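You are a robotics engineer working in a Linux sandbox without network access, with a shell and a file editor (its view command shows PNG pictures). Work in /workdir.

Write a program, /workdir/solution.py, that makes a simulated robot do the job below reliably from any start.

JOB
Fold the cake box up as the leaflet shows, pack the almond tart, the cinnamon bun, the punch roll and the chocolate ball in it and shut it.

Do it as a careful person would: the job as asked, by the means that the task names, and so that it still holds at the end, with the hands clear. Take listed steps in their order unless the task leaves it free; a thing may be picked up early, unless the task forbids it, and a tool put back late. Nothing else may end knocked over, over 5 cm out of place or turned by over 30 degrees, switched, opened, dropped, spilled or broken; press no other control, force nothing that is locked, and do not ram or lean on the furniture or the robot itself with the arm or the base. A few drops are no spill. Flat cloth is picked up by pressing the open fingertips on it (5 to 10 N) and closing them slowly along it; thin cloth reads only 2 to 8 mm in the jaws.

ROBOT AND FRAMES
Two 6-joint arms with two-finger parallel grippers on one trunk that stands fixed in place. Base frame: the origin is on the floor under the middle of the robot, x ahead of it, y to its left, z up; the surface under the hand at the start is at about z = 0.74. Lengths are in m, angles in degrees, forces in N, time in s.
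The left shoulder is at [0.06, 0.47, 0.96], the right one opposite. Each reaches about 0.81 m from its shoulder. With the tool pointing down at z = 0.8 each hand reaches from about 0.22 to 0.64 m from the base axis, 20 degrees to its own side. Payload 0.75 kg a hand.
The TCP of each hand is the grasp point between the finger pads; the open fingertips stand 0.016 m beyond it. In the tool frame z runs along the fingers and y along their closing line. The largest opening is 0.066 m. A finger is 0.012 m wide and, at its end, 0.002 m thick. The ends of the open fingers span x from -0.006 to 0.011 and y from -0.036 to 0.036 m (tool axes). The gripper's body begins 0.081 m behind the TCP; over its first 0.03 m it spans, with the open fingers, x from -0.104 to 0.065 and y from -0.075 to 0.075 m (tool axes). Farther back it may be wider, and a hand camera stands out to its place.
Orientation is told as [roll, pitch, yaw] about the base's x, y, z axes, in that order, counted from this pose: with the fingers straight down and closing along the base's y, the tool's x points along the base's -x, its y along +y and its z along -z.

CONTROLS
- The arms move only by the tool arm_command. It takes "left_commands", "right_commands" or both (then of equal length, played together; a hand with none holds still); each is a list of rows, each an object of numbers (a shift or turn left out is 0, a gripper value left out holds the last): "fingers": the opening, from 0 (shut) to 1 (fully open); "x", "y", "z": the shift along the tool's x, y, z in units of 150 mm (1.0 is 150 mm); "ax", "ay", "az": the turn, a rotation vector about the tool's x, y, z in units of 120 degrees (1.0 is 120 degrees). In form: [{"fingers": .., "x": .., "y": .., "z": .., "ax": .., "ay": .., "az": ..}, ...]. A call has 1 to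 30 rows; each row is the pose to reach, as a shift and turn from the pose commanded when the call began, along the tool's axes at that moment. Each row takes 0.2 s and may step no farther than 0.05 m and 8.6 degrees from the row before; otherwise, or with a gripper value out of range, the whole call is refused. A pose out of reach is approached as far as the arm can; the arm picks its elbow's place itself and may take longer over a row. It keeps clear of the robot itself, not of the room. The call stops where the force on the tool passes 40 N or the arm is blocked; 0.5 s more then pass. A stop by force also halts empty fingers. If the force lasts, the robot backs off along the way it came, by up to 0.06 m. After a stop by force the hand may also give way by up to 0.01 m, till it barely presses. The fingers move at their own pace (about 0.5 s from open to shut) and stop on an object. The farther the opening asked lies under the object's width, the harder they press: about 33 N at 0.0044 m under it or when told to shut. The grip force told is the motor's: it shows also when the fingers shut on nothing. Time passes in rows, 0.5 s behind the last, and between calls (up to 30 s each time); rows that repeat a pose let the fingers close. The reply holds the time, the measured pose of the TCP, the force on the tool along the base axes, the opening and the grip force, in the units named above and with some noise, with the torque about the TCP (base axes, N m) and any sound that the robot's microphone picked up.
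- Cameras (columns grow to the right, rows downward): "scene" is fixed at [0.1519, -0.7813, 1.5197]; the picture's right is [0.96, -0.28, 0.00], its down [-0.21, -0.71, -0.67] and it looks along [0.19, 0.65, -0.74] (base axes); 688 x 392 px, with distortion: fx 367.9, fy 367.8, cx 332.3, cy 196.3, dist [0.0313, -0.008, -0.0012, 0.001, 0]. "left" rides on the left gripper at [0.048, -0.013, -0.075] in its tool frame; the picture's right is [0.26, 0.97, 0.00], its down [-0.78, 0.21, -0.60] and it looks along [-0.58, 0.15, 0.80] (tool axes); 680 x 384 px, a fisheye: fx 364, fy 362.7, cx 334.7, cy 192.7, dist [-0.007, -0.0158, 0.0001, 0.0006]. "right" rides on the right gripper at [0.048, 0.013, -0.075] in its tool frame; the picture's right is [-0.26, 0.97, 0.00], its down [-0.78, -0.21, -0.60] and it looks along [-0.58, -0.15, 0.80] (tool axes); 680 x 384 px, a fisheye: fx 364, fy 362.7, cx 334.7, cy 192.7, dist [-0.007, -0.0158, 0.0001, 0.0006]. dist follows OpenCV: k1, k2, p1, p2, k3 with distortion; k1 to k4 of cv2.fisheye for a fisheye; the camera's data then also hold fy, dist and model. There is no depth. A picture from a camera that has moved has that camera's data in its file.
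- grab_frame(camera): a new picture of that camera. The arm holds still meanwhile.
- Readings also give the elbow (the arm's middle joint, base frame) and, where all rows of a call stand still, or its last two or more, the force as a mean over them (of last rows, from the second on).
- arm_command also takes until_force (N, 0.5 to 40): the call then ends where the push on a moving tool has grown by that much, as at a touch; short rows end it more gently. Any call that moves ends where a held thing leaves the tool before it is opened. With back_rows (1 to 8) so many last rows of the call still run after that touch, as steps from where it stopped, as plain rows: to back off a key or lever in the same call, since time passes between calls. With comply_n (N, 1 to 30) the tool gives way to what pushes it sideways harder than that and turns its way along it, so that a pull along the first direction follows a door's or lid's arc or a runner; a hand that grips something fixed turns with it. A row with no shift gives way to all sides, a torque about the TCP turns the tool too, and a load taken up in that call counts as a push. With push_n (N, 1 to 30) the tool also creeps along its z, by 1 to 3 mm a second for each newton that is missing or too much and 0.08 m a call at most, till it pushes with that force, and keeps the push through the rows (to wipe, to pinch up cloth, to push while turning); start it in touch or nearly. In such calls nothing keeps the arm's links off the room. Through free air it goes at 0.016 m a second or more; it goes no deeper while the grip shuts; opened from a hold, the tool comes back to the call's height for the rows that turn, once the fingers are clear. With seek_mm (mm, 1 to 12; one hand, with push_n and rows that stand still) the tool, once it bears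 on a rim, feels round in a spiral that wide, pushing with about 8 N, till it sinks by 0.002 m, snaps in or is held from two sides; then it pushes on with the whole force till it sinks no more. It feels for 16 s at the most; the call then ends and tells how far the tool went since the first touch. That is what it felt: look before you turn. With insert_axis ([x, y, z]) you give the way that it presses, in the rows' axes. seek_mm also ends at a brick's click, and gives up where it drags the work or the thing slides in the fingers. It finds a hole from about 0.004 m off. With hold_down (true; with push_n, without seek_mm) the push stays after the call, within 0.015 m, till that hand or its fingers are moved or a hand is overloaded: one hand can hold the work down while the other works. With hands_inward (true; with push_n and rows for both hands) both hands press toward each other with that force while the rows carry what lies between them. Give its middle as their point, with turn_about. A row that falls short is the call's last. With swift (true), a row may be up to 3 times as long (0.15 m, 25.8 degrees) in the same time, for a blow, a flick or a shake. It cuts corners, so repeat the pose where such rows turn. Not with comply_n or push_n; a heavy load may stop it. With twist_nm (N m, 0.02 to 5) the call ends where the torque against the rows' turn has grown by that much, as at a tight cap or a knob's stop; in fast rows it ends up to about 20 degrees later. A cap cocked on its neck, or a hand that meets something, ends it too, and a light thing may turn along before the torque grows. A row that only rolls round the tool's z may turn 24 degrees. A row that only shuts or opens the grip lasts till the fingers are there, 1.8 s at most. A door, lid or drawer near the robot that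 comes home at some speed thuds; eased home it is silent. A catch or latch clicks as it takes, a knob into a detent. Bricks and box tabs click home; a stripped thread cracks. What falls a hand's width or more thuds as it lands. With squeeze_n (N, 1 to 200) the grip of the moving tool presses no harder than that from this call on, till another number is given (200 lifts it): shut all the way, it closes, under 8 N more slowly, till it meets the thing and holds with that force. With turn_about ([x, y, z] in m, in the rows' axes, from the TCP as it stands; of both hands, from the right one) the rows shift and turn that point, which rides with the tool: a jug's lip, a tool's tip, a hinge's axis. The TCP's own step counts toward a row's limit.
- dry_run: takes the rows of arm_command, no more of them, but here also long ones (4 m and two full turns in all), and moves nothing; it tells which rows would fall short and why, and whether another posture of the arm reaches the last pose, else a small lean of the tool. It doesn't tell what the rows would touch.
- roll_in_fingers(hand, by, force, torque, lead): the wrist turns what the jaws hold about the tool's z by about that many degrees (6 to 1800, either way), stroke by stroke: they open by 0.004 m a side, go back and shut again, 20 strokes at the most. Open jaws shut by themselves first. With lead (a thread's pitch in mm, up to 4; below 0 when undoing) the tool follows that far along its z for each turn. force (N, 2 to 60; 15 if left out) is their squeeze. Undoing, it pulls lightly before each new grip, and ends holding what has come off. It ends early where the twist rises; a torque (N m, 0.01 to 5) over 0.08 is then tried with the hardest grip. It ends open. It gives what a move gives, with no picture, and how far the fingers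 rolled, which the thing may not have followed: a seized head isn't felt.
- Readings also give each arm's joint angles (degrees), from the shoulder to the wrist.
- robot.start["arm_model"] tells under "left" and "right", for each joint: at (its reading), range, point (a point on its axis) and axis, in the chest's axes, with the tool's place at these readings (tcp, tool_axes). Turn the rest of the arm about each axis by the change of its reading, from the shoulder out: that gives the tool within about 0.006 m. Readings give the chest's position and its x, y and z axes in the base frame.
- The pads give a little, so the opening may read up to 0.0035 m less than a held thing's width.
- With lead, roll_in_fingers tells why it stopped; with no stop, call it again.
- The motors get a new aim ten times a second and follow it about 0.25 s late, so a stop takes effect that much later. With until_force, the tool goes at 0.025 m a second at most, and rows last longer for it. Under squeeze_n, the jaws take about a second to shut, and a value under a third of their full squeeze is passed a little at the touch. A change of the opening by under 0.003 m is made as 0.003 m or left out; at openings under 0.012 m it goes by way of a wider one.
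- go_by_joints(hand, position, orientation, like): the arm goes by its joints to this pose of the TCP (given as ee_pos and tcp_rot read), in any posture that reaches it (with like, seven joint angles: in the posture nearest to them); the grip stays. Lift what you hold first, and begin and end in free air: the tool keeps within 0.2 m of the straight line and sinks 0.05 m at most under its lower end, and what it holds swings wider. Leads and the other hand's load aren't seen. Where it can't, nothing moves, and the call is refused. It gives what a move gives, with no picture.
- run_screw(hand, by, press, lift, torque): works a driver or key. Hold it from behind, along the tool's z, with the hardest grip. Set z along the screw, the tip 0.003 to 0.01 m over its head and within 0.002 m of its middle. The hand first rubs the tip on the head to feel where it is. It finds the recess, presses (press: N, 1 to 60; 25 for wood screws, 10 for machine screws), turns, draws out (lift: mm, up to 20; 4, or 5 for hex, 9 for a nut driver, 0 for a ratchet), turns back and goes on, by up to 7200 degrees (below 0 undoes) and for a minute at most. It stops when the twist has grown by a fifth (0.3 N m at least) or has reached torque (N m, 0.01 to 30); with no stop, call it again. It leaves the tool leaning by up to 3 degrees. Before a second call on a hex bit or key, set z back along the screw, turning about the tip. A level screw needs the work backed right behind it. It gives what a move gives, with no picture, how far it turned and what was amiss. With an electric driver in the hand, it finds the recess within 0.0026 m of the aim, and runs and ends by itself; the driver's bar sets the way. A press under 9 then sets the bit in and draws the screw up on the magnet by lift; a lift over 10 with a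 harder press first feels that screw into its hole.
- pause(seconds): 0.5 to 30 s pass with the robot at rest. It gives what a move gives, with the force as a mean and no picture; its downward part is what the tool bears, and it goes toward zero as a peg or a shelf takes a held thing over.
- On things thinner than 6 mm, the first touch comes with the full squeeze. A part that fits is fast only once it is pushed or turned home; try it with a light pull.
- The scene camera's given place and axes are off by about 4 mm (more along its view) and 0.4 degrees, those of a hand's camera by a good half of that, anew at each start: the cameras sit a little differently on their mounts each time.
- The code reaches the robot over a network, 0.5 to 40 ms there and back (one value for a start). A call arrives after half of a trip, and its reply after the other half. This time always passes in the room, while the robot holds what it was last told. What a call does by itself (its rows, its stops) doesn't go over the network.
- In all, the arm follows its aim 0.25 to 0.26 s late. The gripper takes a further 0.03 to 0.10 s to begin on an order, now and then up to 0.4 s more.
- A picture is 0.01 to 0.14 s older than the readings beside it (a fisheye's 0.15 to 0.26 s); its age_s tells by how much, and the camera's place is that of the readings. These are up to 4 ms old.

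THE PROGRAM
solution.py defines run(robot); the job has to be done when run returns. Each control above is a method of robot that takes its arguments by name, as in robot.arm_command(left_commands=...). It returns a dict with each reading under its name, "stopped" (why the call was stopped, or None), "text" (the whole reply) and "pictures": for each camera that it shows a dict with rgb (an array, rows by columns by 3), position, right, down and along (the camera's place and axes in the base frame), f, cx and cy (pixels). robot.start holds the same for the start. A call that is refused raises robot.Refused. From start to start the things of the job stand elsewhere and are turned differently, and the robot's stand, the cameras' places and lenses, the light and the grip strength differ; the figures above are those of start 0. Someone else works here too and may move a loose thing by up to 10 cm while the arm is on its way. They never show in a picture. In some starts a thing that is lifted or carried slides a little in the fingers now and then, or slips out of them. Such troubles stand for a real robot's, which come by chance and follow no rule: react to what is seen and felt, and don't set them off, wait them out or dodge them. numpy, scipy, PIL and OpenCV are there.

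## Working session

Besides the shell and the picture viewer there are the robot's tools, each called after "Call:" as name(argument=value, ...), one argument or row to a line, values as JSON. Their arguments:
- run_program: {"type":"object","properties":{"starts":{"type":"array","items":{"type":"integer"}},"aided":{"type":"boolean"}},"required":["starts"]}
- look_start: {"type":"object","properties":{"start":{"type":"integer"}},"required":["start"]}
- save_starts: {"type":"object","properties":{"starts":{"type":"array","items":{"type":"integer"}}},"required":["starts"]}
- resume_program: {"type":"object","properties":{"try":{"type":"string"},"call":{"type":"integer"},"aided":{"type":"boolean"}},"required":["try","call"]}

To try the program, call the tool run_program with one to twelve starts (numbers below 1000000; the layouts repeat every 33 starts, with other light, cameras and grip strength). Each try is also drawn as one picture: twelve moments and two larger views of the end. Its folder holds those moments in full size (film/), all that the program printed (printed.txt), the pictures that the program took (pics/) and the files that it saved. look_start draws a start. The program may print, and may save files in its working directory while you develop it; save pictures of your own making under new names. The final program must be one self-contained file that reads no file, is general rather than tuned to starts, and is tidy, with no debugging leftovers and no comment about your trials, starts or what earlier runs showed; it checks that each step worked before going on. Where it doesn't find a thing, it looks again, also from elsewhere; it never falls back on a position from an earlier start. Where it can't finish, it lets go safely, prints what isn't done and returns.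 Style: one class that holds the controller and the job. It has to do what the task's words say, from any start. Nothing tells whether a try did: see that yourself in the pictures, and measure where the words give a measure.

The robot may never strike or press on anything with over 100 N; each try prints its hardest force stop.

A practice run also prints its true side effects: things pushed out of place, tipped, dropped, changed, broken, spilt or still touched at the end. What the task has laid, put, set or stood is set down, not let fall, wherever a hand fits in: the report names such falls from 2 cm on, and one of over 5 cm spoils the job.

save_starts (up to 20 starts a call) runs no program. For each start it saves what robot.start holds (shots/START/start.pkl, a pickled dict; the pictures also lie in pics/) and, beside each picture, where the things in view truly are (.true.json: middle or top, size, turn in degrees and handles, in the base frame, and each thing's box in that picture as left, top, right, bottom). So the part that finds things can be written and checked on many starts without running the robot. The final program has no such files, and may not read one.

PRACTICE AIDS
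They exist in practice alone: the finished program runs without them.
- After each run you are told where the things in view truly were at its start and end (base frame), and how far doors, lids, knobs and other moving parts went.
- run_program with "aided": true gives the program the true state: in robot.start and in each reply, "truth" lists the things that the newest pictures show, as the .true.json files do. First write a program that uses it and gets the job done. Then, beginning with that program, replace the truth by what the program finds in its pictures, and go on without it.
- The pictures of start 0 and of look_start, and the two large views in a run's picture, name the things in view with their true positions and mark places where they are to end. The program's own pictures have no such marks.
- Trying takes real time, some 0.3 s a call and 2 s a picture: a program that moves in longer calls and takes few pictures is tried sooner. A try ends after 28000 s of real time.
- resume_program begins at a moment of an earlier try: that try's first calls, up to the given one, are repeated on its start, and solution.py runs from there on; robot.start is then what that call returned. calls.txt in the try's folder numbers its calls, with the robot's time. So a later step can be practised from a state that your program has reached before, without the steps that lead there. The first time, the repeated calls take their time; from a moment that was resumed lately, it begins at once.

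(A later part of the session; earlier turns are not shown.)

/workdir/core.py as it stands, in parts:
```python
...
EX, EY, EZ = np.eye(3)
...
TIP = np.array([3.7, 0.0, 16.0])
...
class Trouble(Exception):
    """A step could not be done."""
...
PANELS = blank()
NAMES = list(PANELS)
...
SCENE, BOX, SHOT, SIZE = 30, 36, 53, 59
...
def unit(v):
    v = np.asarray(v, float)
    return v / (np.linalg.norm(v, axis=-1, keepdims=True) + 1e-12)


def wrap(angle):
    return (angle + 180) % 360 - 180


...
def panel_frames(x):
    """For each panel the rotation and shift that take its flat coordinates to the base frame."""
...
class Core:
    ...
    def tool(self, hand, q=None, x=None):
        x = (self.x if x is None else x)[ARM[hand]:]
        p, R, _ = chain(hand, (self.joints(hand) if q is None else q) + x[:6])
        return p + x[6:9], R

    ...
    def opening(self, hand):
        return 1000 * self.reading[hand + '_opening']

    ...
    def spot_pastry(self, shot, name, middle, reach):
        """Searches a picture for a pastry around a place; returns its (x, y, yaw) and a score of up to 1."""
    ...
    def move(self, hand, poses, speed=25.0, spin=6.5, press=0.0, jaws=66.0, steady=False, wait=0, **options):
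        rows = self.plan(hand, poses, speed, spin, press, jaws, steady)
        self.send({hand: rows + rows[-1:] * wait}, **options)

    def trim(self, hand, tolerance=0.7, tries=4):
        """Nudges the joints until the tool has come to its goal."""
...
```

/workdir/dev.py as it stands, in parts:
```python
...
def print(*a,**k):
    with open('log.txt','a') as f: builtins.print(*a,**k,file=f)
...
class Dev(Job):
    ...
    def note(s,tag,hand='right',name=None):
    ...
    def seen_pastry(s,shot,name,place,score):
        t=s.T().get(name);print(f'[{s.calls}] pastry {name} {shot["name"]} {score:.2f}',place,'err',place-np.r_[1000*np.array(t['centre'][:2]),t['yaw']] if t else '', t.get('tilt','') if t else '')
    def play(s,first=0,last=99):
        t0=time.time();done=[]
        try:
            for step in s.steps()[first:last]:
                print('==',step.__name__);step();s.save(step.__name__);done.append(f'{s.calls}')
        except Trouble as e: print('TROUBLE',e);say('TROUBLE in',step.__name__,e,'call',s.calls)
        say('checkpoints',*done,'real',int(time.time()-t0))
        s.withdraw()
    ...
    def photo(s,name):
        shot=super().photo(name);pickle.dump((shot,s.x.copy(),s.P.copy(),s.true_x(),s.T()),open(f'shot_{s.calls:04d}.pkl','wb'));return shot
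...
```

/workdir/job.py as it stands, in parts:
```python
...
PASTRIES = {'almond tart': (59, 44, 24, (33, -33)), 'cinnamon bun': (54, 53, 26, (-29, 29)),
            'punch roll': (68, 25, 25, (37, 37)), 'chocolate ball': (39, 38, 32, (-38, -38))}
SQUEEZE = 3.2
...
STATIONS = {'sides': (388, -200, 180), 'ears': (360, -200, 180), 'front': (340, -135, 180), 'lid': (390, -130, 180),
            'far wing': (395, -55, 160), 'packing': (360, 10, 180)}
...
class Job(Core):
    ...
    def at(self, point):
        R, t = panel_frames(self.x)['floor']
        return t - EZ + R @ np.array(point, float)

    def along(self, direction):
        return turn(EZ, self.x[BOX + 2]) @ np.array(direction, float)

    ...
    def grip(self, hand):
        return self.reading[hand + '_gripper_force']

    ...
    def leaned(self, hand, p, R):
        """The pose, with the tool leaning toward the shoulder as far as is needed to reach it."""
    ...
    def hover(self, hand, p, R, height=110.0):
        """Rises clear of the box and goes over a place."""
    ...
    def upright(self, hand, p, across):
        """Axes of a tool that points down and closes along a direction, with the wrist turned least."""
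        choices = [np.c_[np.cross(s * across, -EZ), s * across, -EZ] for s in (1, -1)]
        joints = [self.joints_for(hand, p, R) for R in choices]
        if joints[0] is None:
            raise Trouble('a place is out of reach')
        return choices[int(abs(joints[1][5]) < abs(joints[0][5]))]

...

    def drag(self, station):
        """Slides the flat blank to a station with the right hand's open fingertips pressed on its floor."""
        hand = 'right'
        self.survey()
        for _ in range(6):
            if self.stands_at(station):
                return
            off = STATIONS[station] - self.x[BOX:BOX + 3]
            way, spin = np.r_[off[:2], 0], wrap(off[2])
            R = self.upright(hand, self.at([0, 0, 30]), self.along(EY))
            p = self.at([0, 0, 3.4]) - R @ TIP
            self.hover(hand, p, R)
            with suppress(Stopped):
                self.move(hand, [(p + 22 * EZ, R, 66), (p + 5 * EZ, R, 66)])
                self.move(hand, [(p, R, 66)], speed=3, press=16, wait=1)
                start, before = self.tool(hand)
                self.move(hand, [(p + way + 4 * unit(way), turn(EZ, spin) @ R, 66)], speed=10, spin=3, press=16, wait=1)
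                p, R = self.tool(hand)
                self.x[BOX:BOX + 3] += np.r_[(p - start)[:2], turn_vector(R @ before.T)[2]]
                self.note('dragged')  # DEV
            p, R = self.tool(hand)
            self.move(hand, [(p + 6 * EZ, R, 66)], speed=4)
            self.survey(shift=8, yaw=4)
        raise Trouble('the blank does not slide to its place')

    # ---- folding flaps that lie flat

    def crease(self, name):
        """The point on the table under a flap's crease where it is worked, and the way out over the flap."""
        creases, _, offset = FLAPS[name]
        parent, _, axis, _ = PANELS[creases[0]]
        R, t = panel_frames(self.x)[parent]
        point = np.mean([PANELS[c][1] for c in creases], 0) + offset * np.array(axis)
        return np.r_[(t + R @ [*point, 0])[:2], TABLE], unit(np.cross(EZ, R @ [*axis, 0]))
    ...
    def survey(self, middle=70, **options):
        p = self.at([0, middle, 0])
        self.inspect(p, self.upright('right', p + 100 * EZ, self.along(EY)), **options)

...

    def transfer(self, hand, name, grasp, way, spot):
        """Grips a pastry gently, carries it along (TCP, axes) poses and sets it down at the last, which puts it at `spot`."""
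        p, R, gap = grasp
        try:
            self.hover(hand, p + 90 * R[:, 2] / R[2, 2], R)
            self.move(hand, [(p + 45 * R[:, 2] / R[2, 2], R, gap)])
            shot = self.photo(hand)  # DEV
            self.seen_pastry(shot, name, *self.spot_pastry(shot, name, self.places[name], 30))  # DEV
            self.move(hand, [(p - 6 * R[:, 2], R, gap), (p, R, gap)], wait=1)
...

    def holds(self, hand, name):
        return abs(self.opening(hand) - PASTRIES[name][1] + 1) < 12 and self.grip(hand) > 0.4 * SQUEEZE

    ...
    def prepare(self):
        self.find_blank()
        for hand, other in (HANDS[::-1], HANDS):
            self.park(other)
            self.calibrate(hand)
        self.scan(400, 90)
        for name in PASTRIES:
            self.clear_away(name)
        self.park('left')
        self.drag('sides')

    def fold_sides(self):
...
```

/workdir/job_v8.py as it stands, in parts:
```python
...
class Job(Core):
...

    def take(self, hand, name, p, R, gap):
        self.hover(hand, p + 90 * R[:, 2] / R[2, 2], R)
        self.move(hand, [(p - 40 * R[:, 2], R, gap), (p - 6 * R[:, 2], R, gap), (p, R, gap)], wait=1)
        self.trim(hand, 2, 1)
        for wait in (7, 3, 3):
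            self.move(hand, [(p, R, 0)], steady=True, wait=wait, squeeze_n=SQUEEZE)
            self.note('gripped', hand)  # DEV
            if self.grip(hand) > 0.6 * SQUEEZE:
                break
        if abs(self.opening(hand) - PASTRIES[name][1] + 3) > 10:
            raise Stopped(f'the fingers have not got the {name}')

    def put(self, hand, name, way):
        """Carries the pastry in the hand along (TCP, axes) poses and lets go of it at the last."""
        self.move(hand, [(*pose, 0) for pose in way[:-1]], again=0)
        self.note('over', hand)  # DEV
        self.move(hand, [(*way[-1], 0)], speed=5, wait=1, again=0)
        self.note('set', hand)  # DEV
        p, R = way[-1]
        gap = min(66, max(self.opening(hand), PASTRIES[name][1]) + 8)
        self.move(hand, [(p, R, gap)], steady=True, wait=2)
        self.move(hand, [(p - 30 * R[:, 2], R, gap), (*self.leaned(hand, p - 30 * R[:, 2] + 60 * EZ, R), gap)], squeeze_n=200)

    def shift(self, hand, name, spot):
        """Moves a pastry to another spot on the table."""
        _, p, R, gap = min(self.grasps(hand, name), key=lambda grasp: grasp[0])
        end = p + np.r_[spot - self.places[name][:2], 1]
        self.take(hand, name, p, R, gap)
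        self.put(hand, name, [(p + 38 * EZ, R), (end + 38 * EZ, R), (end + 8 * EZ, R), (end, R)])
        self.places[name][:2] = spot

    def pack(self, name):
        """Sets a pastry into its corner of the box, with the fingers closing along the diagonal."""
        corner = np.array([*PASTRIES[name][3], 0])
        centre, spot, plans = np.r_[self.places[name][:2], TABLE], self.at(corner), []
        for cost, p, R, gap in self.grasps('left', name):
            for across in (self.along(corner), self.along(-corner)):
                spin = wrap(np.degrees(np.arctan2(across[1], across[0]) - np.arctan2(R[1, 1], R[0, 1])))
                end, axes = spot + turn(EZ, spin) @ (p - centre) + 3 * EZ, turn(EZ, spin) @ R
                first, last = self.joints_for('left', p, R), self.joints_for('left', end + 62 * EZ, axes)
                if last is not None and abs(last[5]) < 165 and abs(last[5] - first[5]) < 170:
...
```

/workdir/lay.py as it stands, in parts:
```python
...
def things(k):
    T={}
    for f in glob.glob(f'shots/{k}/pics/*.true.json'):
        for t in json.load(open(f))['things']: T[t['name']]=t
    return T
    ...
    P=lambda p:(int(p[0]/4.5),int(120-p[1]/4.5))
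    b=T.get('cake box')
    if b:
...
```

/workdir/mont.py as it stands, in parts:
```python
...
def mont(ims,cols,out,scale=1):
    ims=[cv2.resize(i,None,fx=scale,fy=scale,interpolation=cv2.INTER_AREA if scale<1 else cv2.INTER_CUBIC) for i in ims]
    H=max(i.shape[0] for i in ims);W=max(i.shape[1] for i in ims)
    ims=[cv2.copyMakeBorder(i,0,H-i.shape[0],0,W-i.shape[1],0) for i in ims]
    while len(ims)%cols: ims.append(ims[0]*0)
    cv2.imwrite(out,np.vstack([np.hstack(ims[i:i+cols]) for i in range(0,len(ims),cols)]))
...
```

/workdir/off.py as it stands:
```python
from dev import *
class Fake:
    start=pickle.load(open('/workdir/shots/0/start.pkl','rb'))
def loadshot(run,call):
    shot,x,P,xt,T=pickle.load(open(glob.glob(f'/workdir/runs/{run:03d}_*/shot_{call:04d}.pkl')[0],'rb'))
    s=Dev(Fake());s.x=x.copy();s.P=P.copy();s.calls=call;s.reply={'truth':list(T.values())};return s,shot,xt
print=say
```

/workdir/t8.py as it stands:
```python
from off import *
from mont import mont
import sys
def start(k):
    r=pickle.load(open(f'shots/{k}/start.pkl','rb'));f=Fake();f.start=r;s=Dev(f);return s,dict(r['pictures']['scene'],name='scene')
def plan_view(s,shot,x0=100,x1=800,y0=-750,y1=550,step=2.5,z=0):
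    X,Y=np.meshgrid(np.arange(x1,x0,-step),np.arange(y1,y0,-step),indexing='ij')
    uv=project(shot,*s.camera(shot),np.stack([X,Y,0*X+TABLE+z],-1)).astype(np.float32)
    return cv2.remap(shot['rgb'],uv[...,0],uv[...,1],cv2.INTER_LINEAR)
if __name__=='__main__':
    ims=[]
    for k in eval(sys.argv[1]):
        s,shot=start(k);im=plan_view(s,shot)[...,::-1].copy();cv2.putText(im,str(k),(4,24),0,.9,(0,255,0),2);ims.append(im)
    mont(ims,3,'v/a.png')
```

```bash
cd /workdir && grep -v " see " runs/063_start11/log.txt | sed 's/| box.*//' | cut -c1-130 | sed -n '4,28p'; grep -v " see " runs/063_start14/log.txt | grep -A5 "choc.*0\.[0-9]* \[" | sed 's/| box.*//' | cut -c1-130 | sed -n '3,14p'; grep -A2 "op 22.1 g 6.2" runs/063_start7/log.txt | sed 's/.* op/op/; s/F.*//'
```

```text
[46] pastry almond tart left 0.91 [332.4 250.2   1.6] err [  5.4  -1.8 178.6] 0
[49] pastry cinnamon bun left 0.79 [463.  225.4   0. ] err [  4.   -0.6 -52. ] 0
[52] pastry punch roll left 0.96 [543.4 142.1  34.6] err [  4.4   1.1 178.6] 0
[63] aside punch roll left [543.4 142.1] [550. 200.] [ 0.  0. -1.] 47.0
[67] pastry punch roll left 0.72 [540.8 138.7  36.4] err [  1.8  -2.3 180.4] 0
[70] gripped: tips [   5.8 -292.4    1.7] [  25.6 -302.1    1.6] op 22.0 g 7.5 F [-6.  1.  0.] 
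[71] over: tips [  31.8 -348.4   13.2] [  50.3 -357.3   13.2] op 20.5 g 2.9 F [-2.  1.  2.] 
[72] set: tips [  33.6 -348.2    2.7] [  52.  -357.1    2.8] op 20.5 g 2.6 F [ 6. -0.  2.] 
[78] pastry punch roll left 0.96 [547.4 204.6  33.5] err [  5.4   0.6 178.5] 0
[81] pastry chocolate ball left 1.01 [452.9  59.3   0. ] err [  3.9   0.3 -77. ] 0
[100] aside chocolate ball left [452.9  59.3] [420. 300.] [ 0.  0. -1.] 60.0
[104] pastry chocolate ball left 0.74 [454.9  58.9   0. ] err [  5.9  -0.1 -77. ] 0
[107] gripped: tips [  48.6 -200.2    2.8] [  64.3 -157.3    3. ] op 45.6 g 2.6 F [ 7. -2.  5.] 
[108] over: tips [ 204.9 -372.6   13.6] [ 204.9 -372.6   13.6] op 0.0 g 10.6 F [-1.  0.  3.] 
[109] set: tips [ 205.3 -372.7    4.4] [ 205.3 -372.7    4.4] op 0.0 g 9.9 F [-1.  0.  3.] 
[115] pastry chocolate ball left 0.00 [442.5 300.    0. ] err [ -7.5 241.  -77. ] 0
[118] pastry chocolate ball left 0.00 [446.3 294.    0. ] err [ -3.7 235.  -77. ] 0
[121] pastry chocolate ball left 0.00 [446.2 295.5   0. ] err [ -3.8 236.5 -77. ] 0
[124] pastry chocolate ball left 0.00 [444.  292.5   0. ] err [ -6.  233.5 -77. ] 0
[127] pastry chocolate ball left 0.00 [445.5 324.    0. ] err [ -4.5 265.  -77. ] 0
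[130] pastry chocolate ball left 0.00 [442.5 289.5   0. ] err [ -7.5 230.5 -77. ] 0
[133] pastry chocolate ball left 0.00 [420. 288.   0.] err [-30. 229. -77.] 0
[142] scan {'choco': (0.96, array([455.7,  60.5,   0. ]))}
[145] pastry chocolate ball left 0.94 [452.4  60.2   0. ] err [  2.4   1.2 -77. ] 0
[164] aside chocolate ball left [452.4  60.2] [420. 300.] [ 0.  0. -1.] 60.0
[111] pastry chocolate ball left 0.75 [476.8  -8.    0. ] err [ -7.2  11.  136. ] 0
[114] gripped: tips [  66.7 -287.9    3. ] [  82.8 -254.5    2.9] op 37.1 g 2.6 F [-2.  1.  2.] 
[115] over: tips [  87.5 -571.2   13.8] [ 103.6 -537.8   13.6] op 37.1 g 2.3 F [-2.  1.  2.] 
[116] set: tips [  88.2 -570.2    5. ] [ 104.2 -536.8    4.9] op 37.1 g 2.4 F [11.  1.  3.] 
[122] pastry chocolate ball left 0.89 [578.6 252.6   0. ] err [ -3.4   6.6 136. ] 0
[130] dragged: tips [ 22.7 -48.4   3. ] [ 6.2 15.   3.1] op 65.5 g 0.1 F [-3.  5. 11.] 
[139] dragged: tips [  5.5 -36.6   2.7] [-8.6 27.4  2.9] op 65.5 g 0.0 F [-1.  4.  8.] 
[148] dragged: tips [  2.2 -32.7   2.9] [-11.6  31.4   3.1] op 65.6 g 0.0 F [-0.  5.  9.] 
[157] dragged: tips [  2.1 -33.3   2.9] [-11.8  30.7   3.5] op 65.5 g 0.1 F [ 4.  9. 11.] 
[166] dragged: tips [  1.8 -31.9   2.9] [-12.1  32.6   3.3] op 66.0 g 0.1 F [ 6.  7. 10.] 
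op 22.1 g 6.2 
op 20.6 g 3.7 
op 20.6 g 4.7 
```

```bash
cd /workdir && python3 - <<'E'
from t8 import *
from lay import things
ims=[]
for k in (9,15,18,29,5,7,10,11,14,1,6,21):
    b=things(k)['cake box'];print(k,np.int32(np.array(b['centre'][:2])*1000),int(b['yaw']%360),end='; ')
    s,shot=start(k);im=plan_view(s,shot,100,850,-750,500,3.7)[...,::-1].copy();im=(255*(im/255.)**.7).astype(np.uint8)
    P=lambda p:(int((500-p[1])/3.7),int((850-p[0])/3.7))
    for st,col in (((388,-200,180),(0,0,255)),((388,-200,b['yaw']),(255,0,0))):
        x=np.zeros(SIZE);x[BOX:BOX+3]=st;F=panel_frames(x)
        for n in NAMES: cv2.polylines(im,[np.int32([P(F[n][0]@[*c,0]+F[n][1]) for c in PANELS[n][3]])],True,col)
    cv2.putText(im,str(k),(4,24),0,.9,(0,255,0),2);ims.append(im)
mont(ims,4,'v/a.png')
E
```

```text
9 [343 -79] 208; 15 [ 353 -160] 202; 18 [ 345 -104] 212; 29 [ 393 -247] 222; 5 [ 353 -170] 149; 7 [391 -15] 149; 10 [360 -33] 150; 11 [ 410 -125] 150; 14 [ 440 -296] 156; 1 [ 372 -160] 165; 6 [ 323 -163] 194; 21 [ 373 -157] 191; 
```

View /workdir/v/a.png

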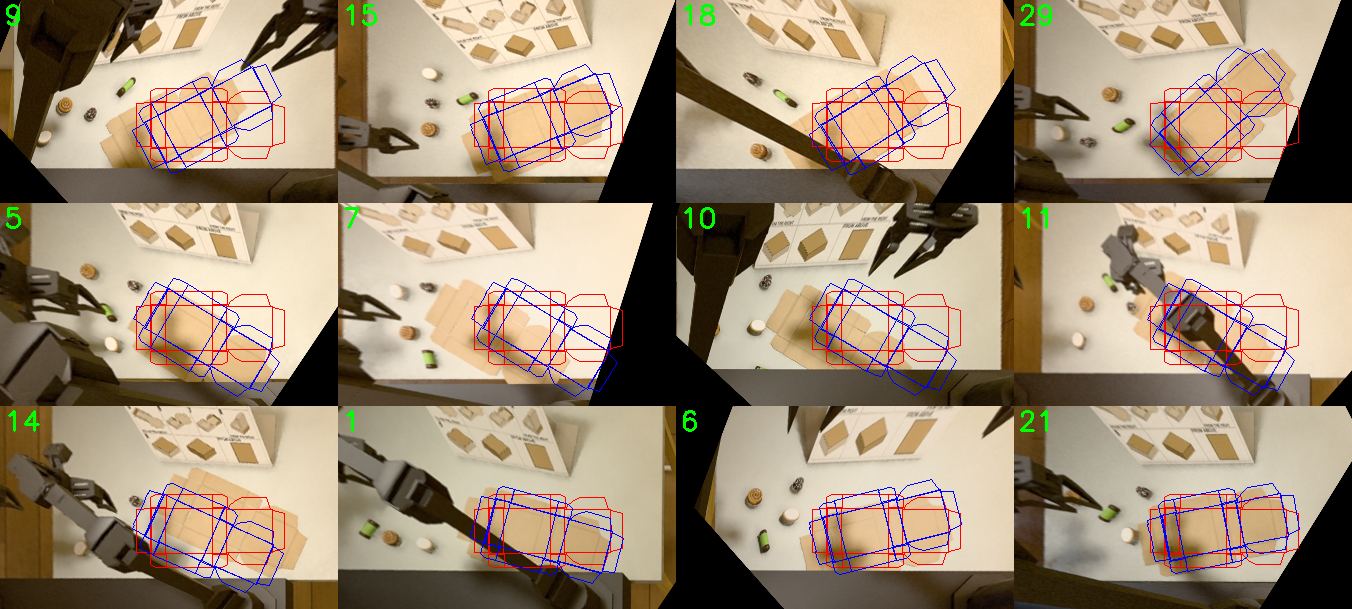

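```bash
cd /workdir && python3 - <<'E'
s=open('job.py').read()
a=s.index("    def drag(");b=s.index("    # ---- folding flaps that lie flat")
s=s[:a]+'''    def drag(self, place):
        """Slides the flat blank to (x, y) with the right hand's open fingertips pressed on its floor."""
        hand = 'right'
        self.survey()
        for _ in range(5):
            way = np.r_[place - self.x[BOX:BOX + 2], 0]
            if np.linalg.norm(way) < 14:
                return
            R = self.upright(hand, self.at([0, 0, 30]), self.along(EY))
            p = self.at([0, 0, 3.4]) - R @ TIP
            self.hover(hand, p, R)
            with suppress(Stopped):
                self.move(hand, [(p + 22 * EZ, R, 66), (p + 5 * EZ, R, 66)])
                self.move(hand, [(p, R, 66)], speed=3, press=16, wait=1)
                start = self.tool(hand)[0]
                self.move(hand, [(p + way + 4 * unit(way), R, 66)], speed=10, press=16, wait=1)
                self.x[BOX:BOX + 2] += (self.tool(hand)[0] - start)[:2]
                self.note('dragged')  # DEV
            p, R = self.tool(hand)
            self.move(hand, [(p + 6 * EZ, R, 66)], speed=4)
            self.survey(shift=8, yaw=3)
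        raise Trouble('the blank does not slide to its place')

'''+s[b:]
s=s.replace("        self.drag('sides')\n","""        x, y, yaw = STATIONS['sides']
        self.drag(np.array([x - 0.6 * max(wrap(self.x[BOX + 2] - yaw), 0), np.clip(self.x[BOX + 1], y - 50, y)]))
""")
a=s.index("    def transfer(");b=s.index("    def holds(")
s=s[:a]+'''    def take(self, hand, name, p, R, gap):
        """Makes sure that a pastry is still there, and closes the fingers gently on it."""
        self.hover(hand, p + 90 * R[:, 2] / R[2, 2], R)
        self.move(hand, [(p + 45 * R[:, 2] / R[2, 2], R, gap)])
        shot = self.photo(hand)
        place, score = self.spot_pastry(shot, name, self.places[name], 30)
        self.seen_pastry(shot, name, place, score)  # DEV
        if score < 0.35 or np.linalg.norm((place - self.places[name])[:2]) > 12:
            return False
        self.move(hand, [(p - 6 * R[:, 2], R, gap), (p, R, gap)], wait=1)
        self.trim(hand, 2, 1)
        for wait in (9, 2, 2, 2):
            before = self.opening(hand)
            self.move(hand, [(p, R, 0)], steady=True, wait=wait, squeeze_n=SQUEEZE)
            self.note('gripped', hand)  # DEV
            if wait < 9 and before - self.opening(hand) < 1:
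                break
        return self.holds(hand, name)

    def transfer(self, hand, name, grasp, way, spot):
        """Carries a pastry along (TCP, axes) poses and sets it down at the last, which puts it at `spot`."""
        try:
            if self.take(hand, name, *grasp):
                for poses, speed, place in ((way[:1], 25, self.places[name]), (way[1:-1], 25, spot), (way[-1:], 5, spot)):
                    self.move(hand, [(*pose, 0) for pose in poses], speed=speed, wait=1, again=0)
                    self.note('carrying', hand)  # DEV
                    if not self.holds(hand, name):
                        break
                    self.places[name][:2] = place[:2]
        except Stopped:
            here, R = self.tool(hand)
            self.places[name][:2] = here[:2]
            if self.holds(hand, name) and here[2] > way[-1][0][2] + 8:
                with suppress(Stopped):
                    self.move(hand, [(np.r_[here[:2], way[-1][0][2]], R, 0)], speed=8, wait=1)
        p, R = self.tool(hand, self.goal[hand])
        gap = min(66, max(self.opening(hand), PASTRIES[name][1]) + 8)
        self.move(hand, [(p, R, gap)], steady=True, wait=2)
        self.move(hand, [(p - 30 * R[:, 2], R, gap), (*self.leaned(hand, p - 30 * R[:, 2] + 60 * EZ, R), gap)], squeeze_n=200)

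'''+s[b:]
s=s.replace("return abs(self.opening(hand) - PASTRIES[name][1] + 1) < 12 and self.grip(hand) > 0.4 * SQUEEZE","return abs(self.opening(hand) - PASTRIES[name][1] + 2) < 12 and self.grip(hand) > 0.3 * SQUEEZE")
open('job.py','w').write(s)
E
cat > solution.py <<'E'
import sys;sys.path.insert(0,'/workdir')
from dev import *
def run(robot):
    Dev(robot).play()
E
```

```text
(no output)
```

Call:
run_program(
  starts=[32,10,29],
  aided=true,
)

```text
start 32: the program ran to its end; ended at 882 s after 725 calls; force stops 2, the hardest at 40 N; side effects: none; picture: runs/064_start32/film.png
truly, at the start (base frame, m): cake box middle [0.39, -0.216, 0.741], turned -164.0 degrees; almond tart middle [0.358, 0.042, 0.752], turned 168.0 degrees; cake box inside top [0.39, -0.217, 0.742], turned -164.0 degrees; cinnamon bun middle [0.464, 0.049, 0.753], turned -25.0 degrees; punch roll middle [0.397, 0.278, 0.752], turned -37.0 degrees; chocolate ball middle [0.435, 0.127, 0.756], turned 173.0 degrees; cake box front wall middle [0.359, -0.107, 0.741], turned to 0.0 degrees (shut 90.0, open 0.0); cake box wall top middle [0.351, -0.08, 0.741], turned to 0.0 degrees (shut 90.0, open 0.0); cake box right front ear middle [0.254, -0.136, 0.741], turned to 0.0 degrees (shut 90.0, open 0.0); cake box inner wall middle [0.343, -0.053, 0.741], turned to 0.0 degrees (shut 90.0, open 0.0); cake box right side middle [0.285, -0.246, 0.741], turned to -0.0 degrees (shut 90.0, open 0.0); cake box left front ear middle [0.464, -0.076, 0.741], turned to -0.0 degrees (shut 90.0, open 0.0); cake box left side middle [0.495, -0.186, 0.741], turned to -0.0 degrees (shut 90.0, open 0.0); cake box back wall middle [0.421, -0.325, 0.741], turned to -0.0 degrees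 (shut 90.0, open 0.0); cake box right back ear middle [0.316, -0.354, 0.741], turned to 0.0 degrees (shut 90.0, open 0.0); cake box left back ear middle [0.526, -0.294, 0.741], turned to 0.0 degrees (shut 90.0, open 0.0)
truly, at the end (base frame, m): cake box middle [0.333, -0.2, 0.741], turned -179.0 degrees; almond tart middle [0.347, 0.202, 0.752], turned 168.0 degrees; cake box inside top [0.333, -0.201, 0.742], turned -179.0 degrees; cinnamon bun middle [0.466, 0.202, 0.753], turned -24.0 degrees; punch roll middle [0.397, 0.278, 0.752], turned -37.0 degrees; chocolate ball middle [0.551, 0.217, 0.756], turned 174.0 degrees; cake box right back ear middle [0.241, -0.313, 0.767], turned to -24.0 degrees (shut 90.0, open 0.0); cake box lid middle [0.339, -0.423, 0.741], turned to 0.0 degrees (shut 90.0, open 0.0); cake box right lid wing middle [0.238, -0.429, 0.741], turned to 0.2 degrees (shut 90.0, open 0.0); cake box back wall middle [0.336, -0.313, 0.741], turned to -0.0 degrees (shut 90.0, open 0.0); cake box left back ear middle [0.426, -0.31, 0.767], turned to -13.0 degrees (shut 90.0, open 0.0); cake box lid flap middle [0.341, -0.528, 0.741], turned to 0.1 degrees (shut 90.0, open 0.0); cake box left lid wing middle [0.439, -0.424, 0.741], turned to 0.9 degrees (shut 90.0, open 0.0); cake box right side middle [0.249, -0.202, 0.767], turned to 89.6 degrees (shut 90.0, open 0.0); cake box left side middle [0.417, -0.198, 0.767], turned to 89.1 degrees (shut 90.0, open 0.0); cake box right front ear middle [0.276, -0.112, 0.767], turned to 80.7 degrees (shut 90.0, open 0.0)
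truly, parts that move: cake box front wall turns from 90 (shut) to 0 (open) degrees: 0 at the start, -0.1 to 90.5 on the way, 13.2 at the end; cake box wall top turns from 90 (shut) to 0 (open) degrees: 0 at the start, 0 to 57.7 on the way, 19.9 at the end; cake box right front ear turns from 90 (shut) to 0 (open) degrees: 0 at the start, -53 to 157.9 on the way, 80.7 at the end; cake box inner wall turns from 90 (shut) to 0 (open) degrees: 0 at the start, -0.1 to 144.8 on the way, 67.4 at the end; cake box right side turns from 90 (shut) to 0 (open) degrees: -0 at the start, -0 to 160.8 on the way, 89.6 at the end; cake box left front ear turns from 90 (shut) to 0 (open) degrees: -0 at the start, -31.3 to 156.5 on the way, 80 at the end; cake box left side turns from 90 (shut) to 0 (open) degrees: -0 at the start, -0 to 155.1 on the way, 89.1 at the end; cake box back wall turns from 90 (shut) to 0 (open) degrees: -0 at the start, -1.6 to 1.8 on the way, -0 at the end
TROUBLE in fold_front_walls a place is out of reach call 721
checkpoints 177 428 467 real 997

start 10: the program ran to its end; ended at 781 s after 709 calls; force stops 3, the hardest at 40 N; side effects: none; picture: runs/064_start10/film.png
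truly, at the start (base frame, m): cake box middle [0.36, -0.033, 0.741], turned 150.0 degrees; almond tart middle [0.376, 0.209, 0.752], turned -99.0 degrees; cake box inside top [0.359, -0.034, 0.742], turned 150.0 degrees; cinnamon bun middle [0.368, 0.37, 0.753], turned -107.0 degrees; punch roll middle [0.213, 0.184, 0.752], turned -106.0 degrees; chocolate ball middle [0.54, 0.176, 0.756], turned 60.0 degrees; cake box right side middle [0.265, 0.023, 0.741], turned to -0.0 degrees (shut 90.0, open 0.0); cake box front wall middle [0.417, 0.065, 0.741], turned to -0.0 degrees (shut 90.0, open 0.0); cake box back wall middle [0.302, -0.13, 0.741], turned to -0.0 degrees (shut 90.0, open 0.0); cake box left side middle [0.454, -0.088, 0.741], turned to -0.0 degrees (shut 90.0, open 0.0); cake box wall top middle [0.431, 0.089, 0.741], turned to -0.0 degrees (shut 90.0, open 0.0); cake box right front ear middle [0.323, 0.121, 0.741], turned to -0.0 degrees (shut 90.0, open 0.0); cake box right back ear middle [0.208, -0.074, 0.741], turned to 0.0 degrees (shut 90.0, open 0.0); cake box inner wall middle [0.446, 0.113, 0.741], turned to -0.0 degrees (shut 90.0, open 0.0); cake box left front ear middle [0.512, 0.01, 0.741], turned to -0.0 degrees (shut 90.0, open 0.0); cake box left back ear middle [0.397, -0.185, 0.741], turned to 0.0 degrees (shut 90.0, open 0.0)
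truly, at the end (base frame, m): cake box middle [0.327, -0.1, 0.741], turned -179.0 degrees; almond tart middle [0.351, 0.239, 0.752], turned -99.0 degrees; cake box inside top [0.327, -0.101, 0.742], turned -179.0 degrees; cinnamon bun middle [0.368, 0.37, 0.753], turned -107.0 degrees; punch roll middle [0.296, 0.309, 0.753], turned -106.0 degrees; chocolate ball middle [0.54, 0.176, 0.756], turned 60.0 degrees; cake box lid flap middle [0.335, -0.428, 0.741], turned to 0.9 degrees (shut 90.0, open 0.0); cake box lid middle [0.332, -0.323, 0.741], turned to 0.0 degrees (shut 90.0, open 0.0); cake box right lid wing middle [0.232, -0.329, 0.741], turned to 0.4 degrees (shut 90.0, open 0.0); cake box left lid wing middle [0.433, -0.324, 0.741], turned to 0.8 degrees (shut 90.0, open 0.0); cake box right back ear middle [0.234, -0.211, 0.767], turned to -27.8 degrees (shut 90.0, open 0.0); cake box back wall middle [0.33, -0.213, 0.741], turned to -0.0 degrees (shut 90.0, open 0.0); cake box left back ear middle [0.418, -0.21, 0.767], turned to -9.4 degrees (shut 90.0, open 0.0); cake box right side middle [0.244, -0.102, 0.767], turned to 91.5 degrees (shut 90.0, open 0.0); cake box left side middle [0.411, -0.098, 0.767], turned to 88.7 degrees (shut 90.0, open 0.0); cake box wall top middle [0.324, 0.02, 0.784], turned to 23.8 degrees (shut 90.0, open 0.0)
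truly, parts that move: cake box right side turns from 90 (shut) to 0 (open) degrees: -0 at the start, -0 to 162.3 on the way, 91.5 at the end; cake box front wall turns from 90 (shut) to 0 (open) degrees: -0 at the start, -4.3 to 90.5 on the way, 51.8 at the end; cake box back wall turns from 90 (shut) to 0 (open) degrees: -0 at the start, -1.1 to 8 on the way, -0 at the end; cake box left side turns from 90 (shut) to 0 (open) degrees: -0 at the start, -0 to 153.2 on the way, 88.7 at the end; cake box wall top turns from 90 (shut) to 0 (open) degrees: -0 at the start, -7.3 to 55.4 on the way, 23.8 at the end; cake box right front ear turns from 90 (shut) to 0 (open) degrees: -0 at the start, -57.6 to 162 on the way, 88.9 at the end; cake box right back ear turns from 90 (shut) to 0 (open) degrees: 0 at the start, -58.1 to 1.2 on the way, -27.8 at the end; cake box inner wall turns from 90 (shut) to 0 (open) degrees: -0 at the start, -0 to 126.2 on the way, 74.6 at the end
TROUBLE in fold_front_walls a hand is stuck call 704
checkpoints 241 493 534 real 867

start 29: the program ran to its end; ended at 189 s after 190 calls; force stops 0; side effects: none; picture: runs/064_start29/film.png
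truly, at the start (base frame, m): cake box middle [0.393, -0.247, 0.741], turned -138.0 degrees; almond tart middle [0.36, 0.287, 0.752], turned 19.0 degrees; cake box inside top [0.394, -0.248, 0.742], turned -138.0 degrees; cinnamon bun middle [0.499, 0.107, 0.753], turned -168.0 degrees; punch roll middle [0.389, 0.065, 0.752], turned 123.0 degrees; chocolate ball middle [0.328, 0.191, 0.756], turned -5.0 degrees; cake box left front ear middle [0.398, -0.089, 0.741], turned to -0.0 degrees (shut 90.0, open 0.0); cake box wall top middle [0.298, -0.141, 0.741], turned to -0.0 degrees (shut 90.0, open 0.0); cake box inner wall middle [0.28, -0.12, 0.741], turned to -0.0 degrees (shut 90.0, open 0.0); cake box front wall middle [0.317, -0.162, 0.741], turned to -0.0 degrees (shut 90.0, open 0.0); cake box left side middle [0.475, -0.173, 0.741], turned to -0.0 degrees (shut 90.0, open 0.0); cake box right front ear middle [0.236, -0.235, 0.741], turned to -0.0 degrees (shut 90.0, open 0.0); cake box right side middle [0.312, -0.32, 0.741], turned to -0.0 degrees (shut 90.0, open 0.0); cake box left back ear middle [0.549, -0.257, 0.741], turned to 0.0 degrees (shut 90.0, open 0.0); cake box back wall middle [0.469, -0.331, 0.741], turned to -0.0 degrees (shut 90.0, open 0.0); cake box right back ear middle [0.387, -0.403, 0.741], turned to 0.0 degrees (shut 90.0, open 0.0)
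truly, at the end (base frame, m): cake box middle [0.367, -0.252, 0.741], turned -136.0 degrees; almond tart middle [0.36, 0.287, 0.752], turned 19.0 degrees; cake box inside top [0.368, -0.253, 0.742], turned -136.0 degrees; cinnamon bun middle [0.498, 0.195, 0.753], turned -168.0 degrees; punch roll middle [0.411, 0.223, 0.753], turned 123.0 degrees; chocolate ball middle [0.328, 0.191, 0.756], turned -5.0 degrees; cake box right back ear middle [0.368, -0.409, 0.741], turned to 0.1 degrees (shut 90.0, open 0.0); cake box right side middle [0.289, -0.329, 0.741], turned to 0.0 degrees (shut 90.0, open 0.0); cake box back wall middle [0.446, -0.333, 0.741], turned to -0.0 degrees (shut 90.0, open 0.0); cake box right lid wing middle [0.453, -0.485, 0.741], turned to 0.0 degrees (shut 90.0, open 0.0); cake box right front ear middle [0.21, -0.247, 0.741], turned to 0.0 degrees (shut 90.0, open 0.0); cake box lid middle [0.523, -0.412, 0.741], turned to -0.0 degrees (shut 90.0, open 0.0); cake box front wall middle [0.288, -0.171, 0.741], turned to 0.0 degrees (shut 90.0, open 0.0); cake box left back ear middle [0.521, -0.259, 0.754], turned to 0.1 degrees (shut 90.0, open 0.0); cake box left side middle [0.443, -0.179, 0.755], turned to 31.4 degrees (shut 90.0, open 0.0); cake box wall top middle [0.269, -0.151, 0.741], turned to 0.0 degrees (shut 90.0, open 0.0)
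truly, parts that move: cake box left front ear turns from 90 (shut) to 0 (open) degrees: -0 at the start, -0 to 0.1 on the way, 0.1 at the end; cake box wall top turns from 90 (shut) to 0 (open) degrees: -0 at the start, -0 to -0 on the way, 0 at the end; cake box inner wall turns from 90 (shut) to 0 (open) degrees: -0 at the start, -0 to -0 on the way, 0 at the end; cake box front wall turns from 90 (shut) to 0 (open) degrees: -0 at the start, -0 to 0.1 on the way, 0 at the end; cake box left side turns from 90 (shut) to 0 (open) degrees: -0 at the start, -0 to 64.7 on the way, 31.4 at the end; cake box right front ear turns from 90 (shut) to 0 (open) degrees: -0 at the start, -0 to -0 on the way, 0 at the end; cake box right side turns from 90 (shut) to 0 (open) degrees: -0 at the start, -0 to -0 on the way, 0 at the end; cake box left back ear turns from 90 (shut) to 0 (open) degrees: 0 at the start, 0 to 0.1 on the way, 0.1 at the end
TROUBLE in fold_sides a hand is stuck call 187
checkpoints 140 real 199
```

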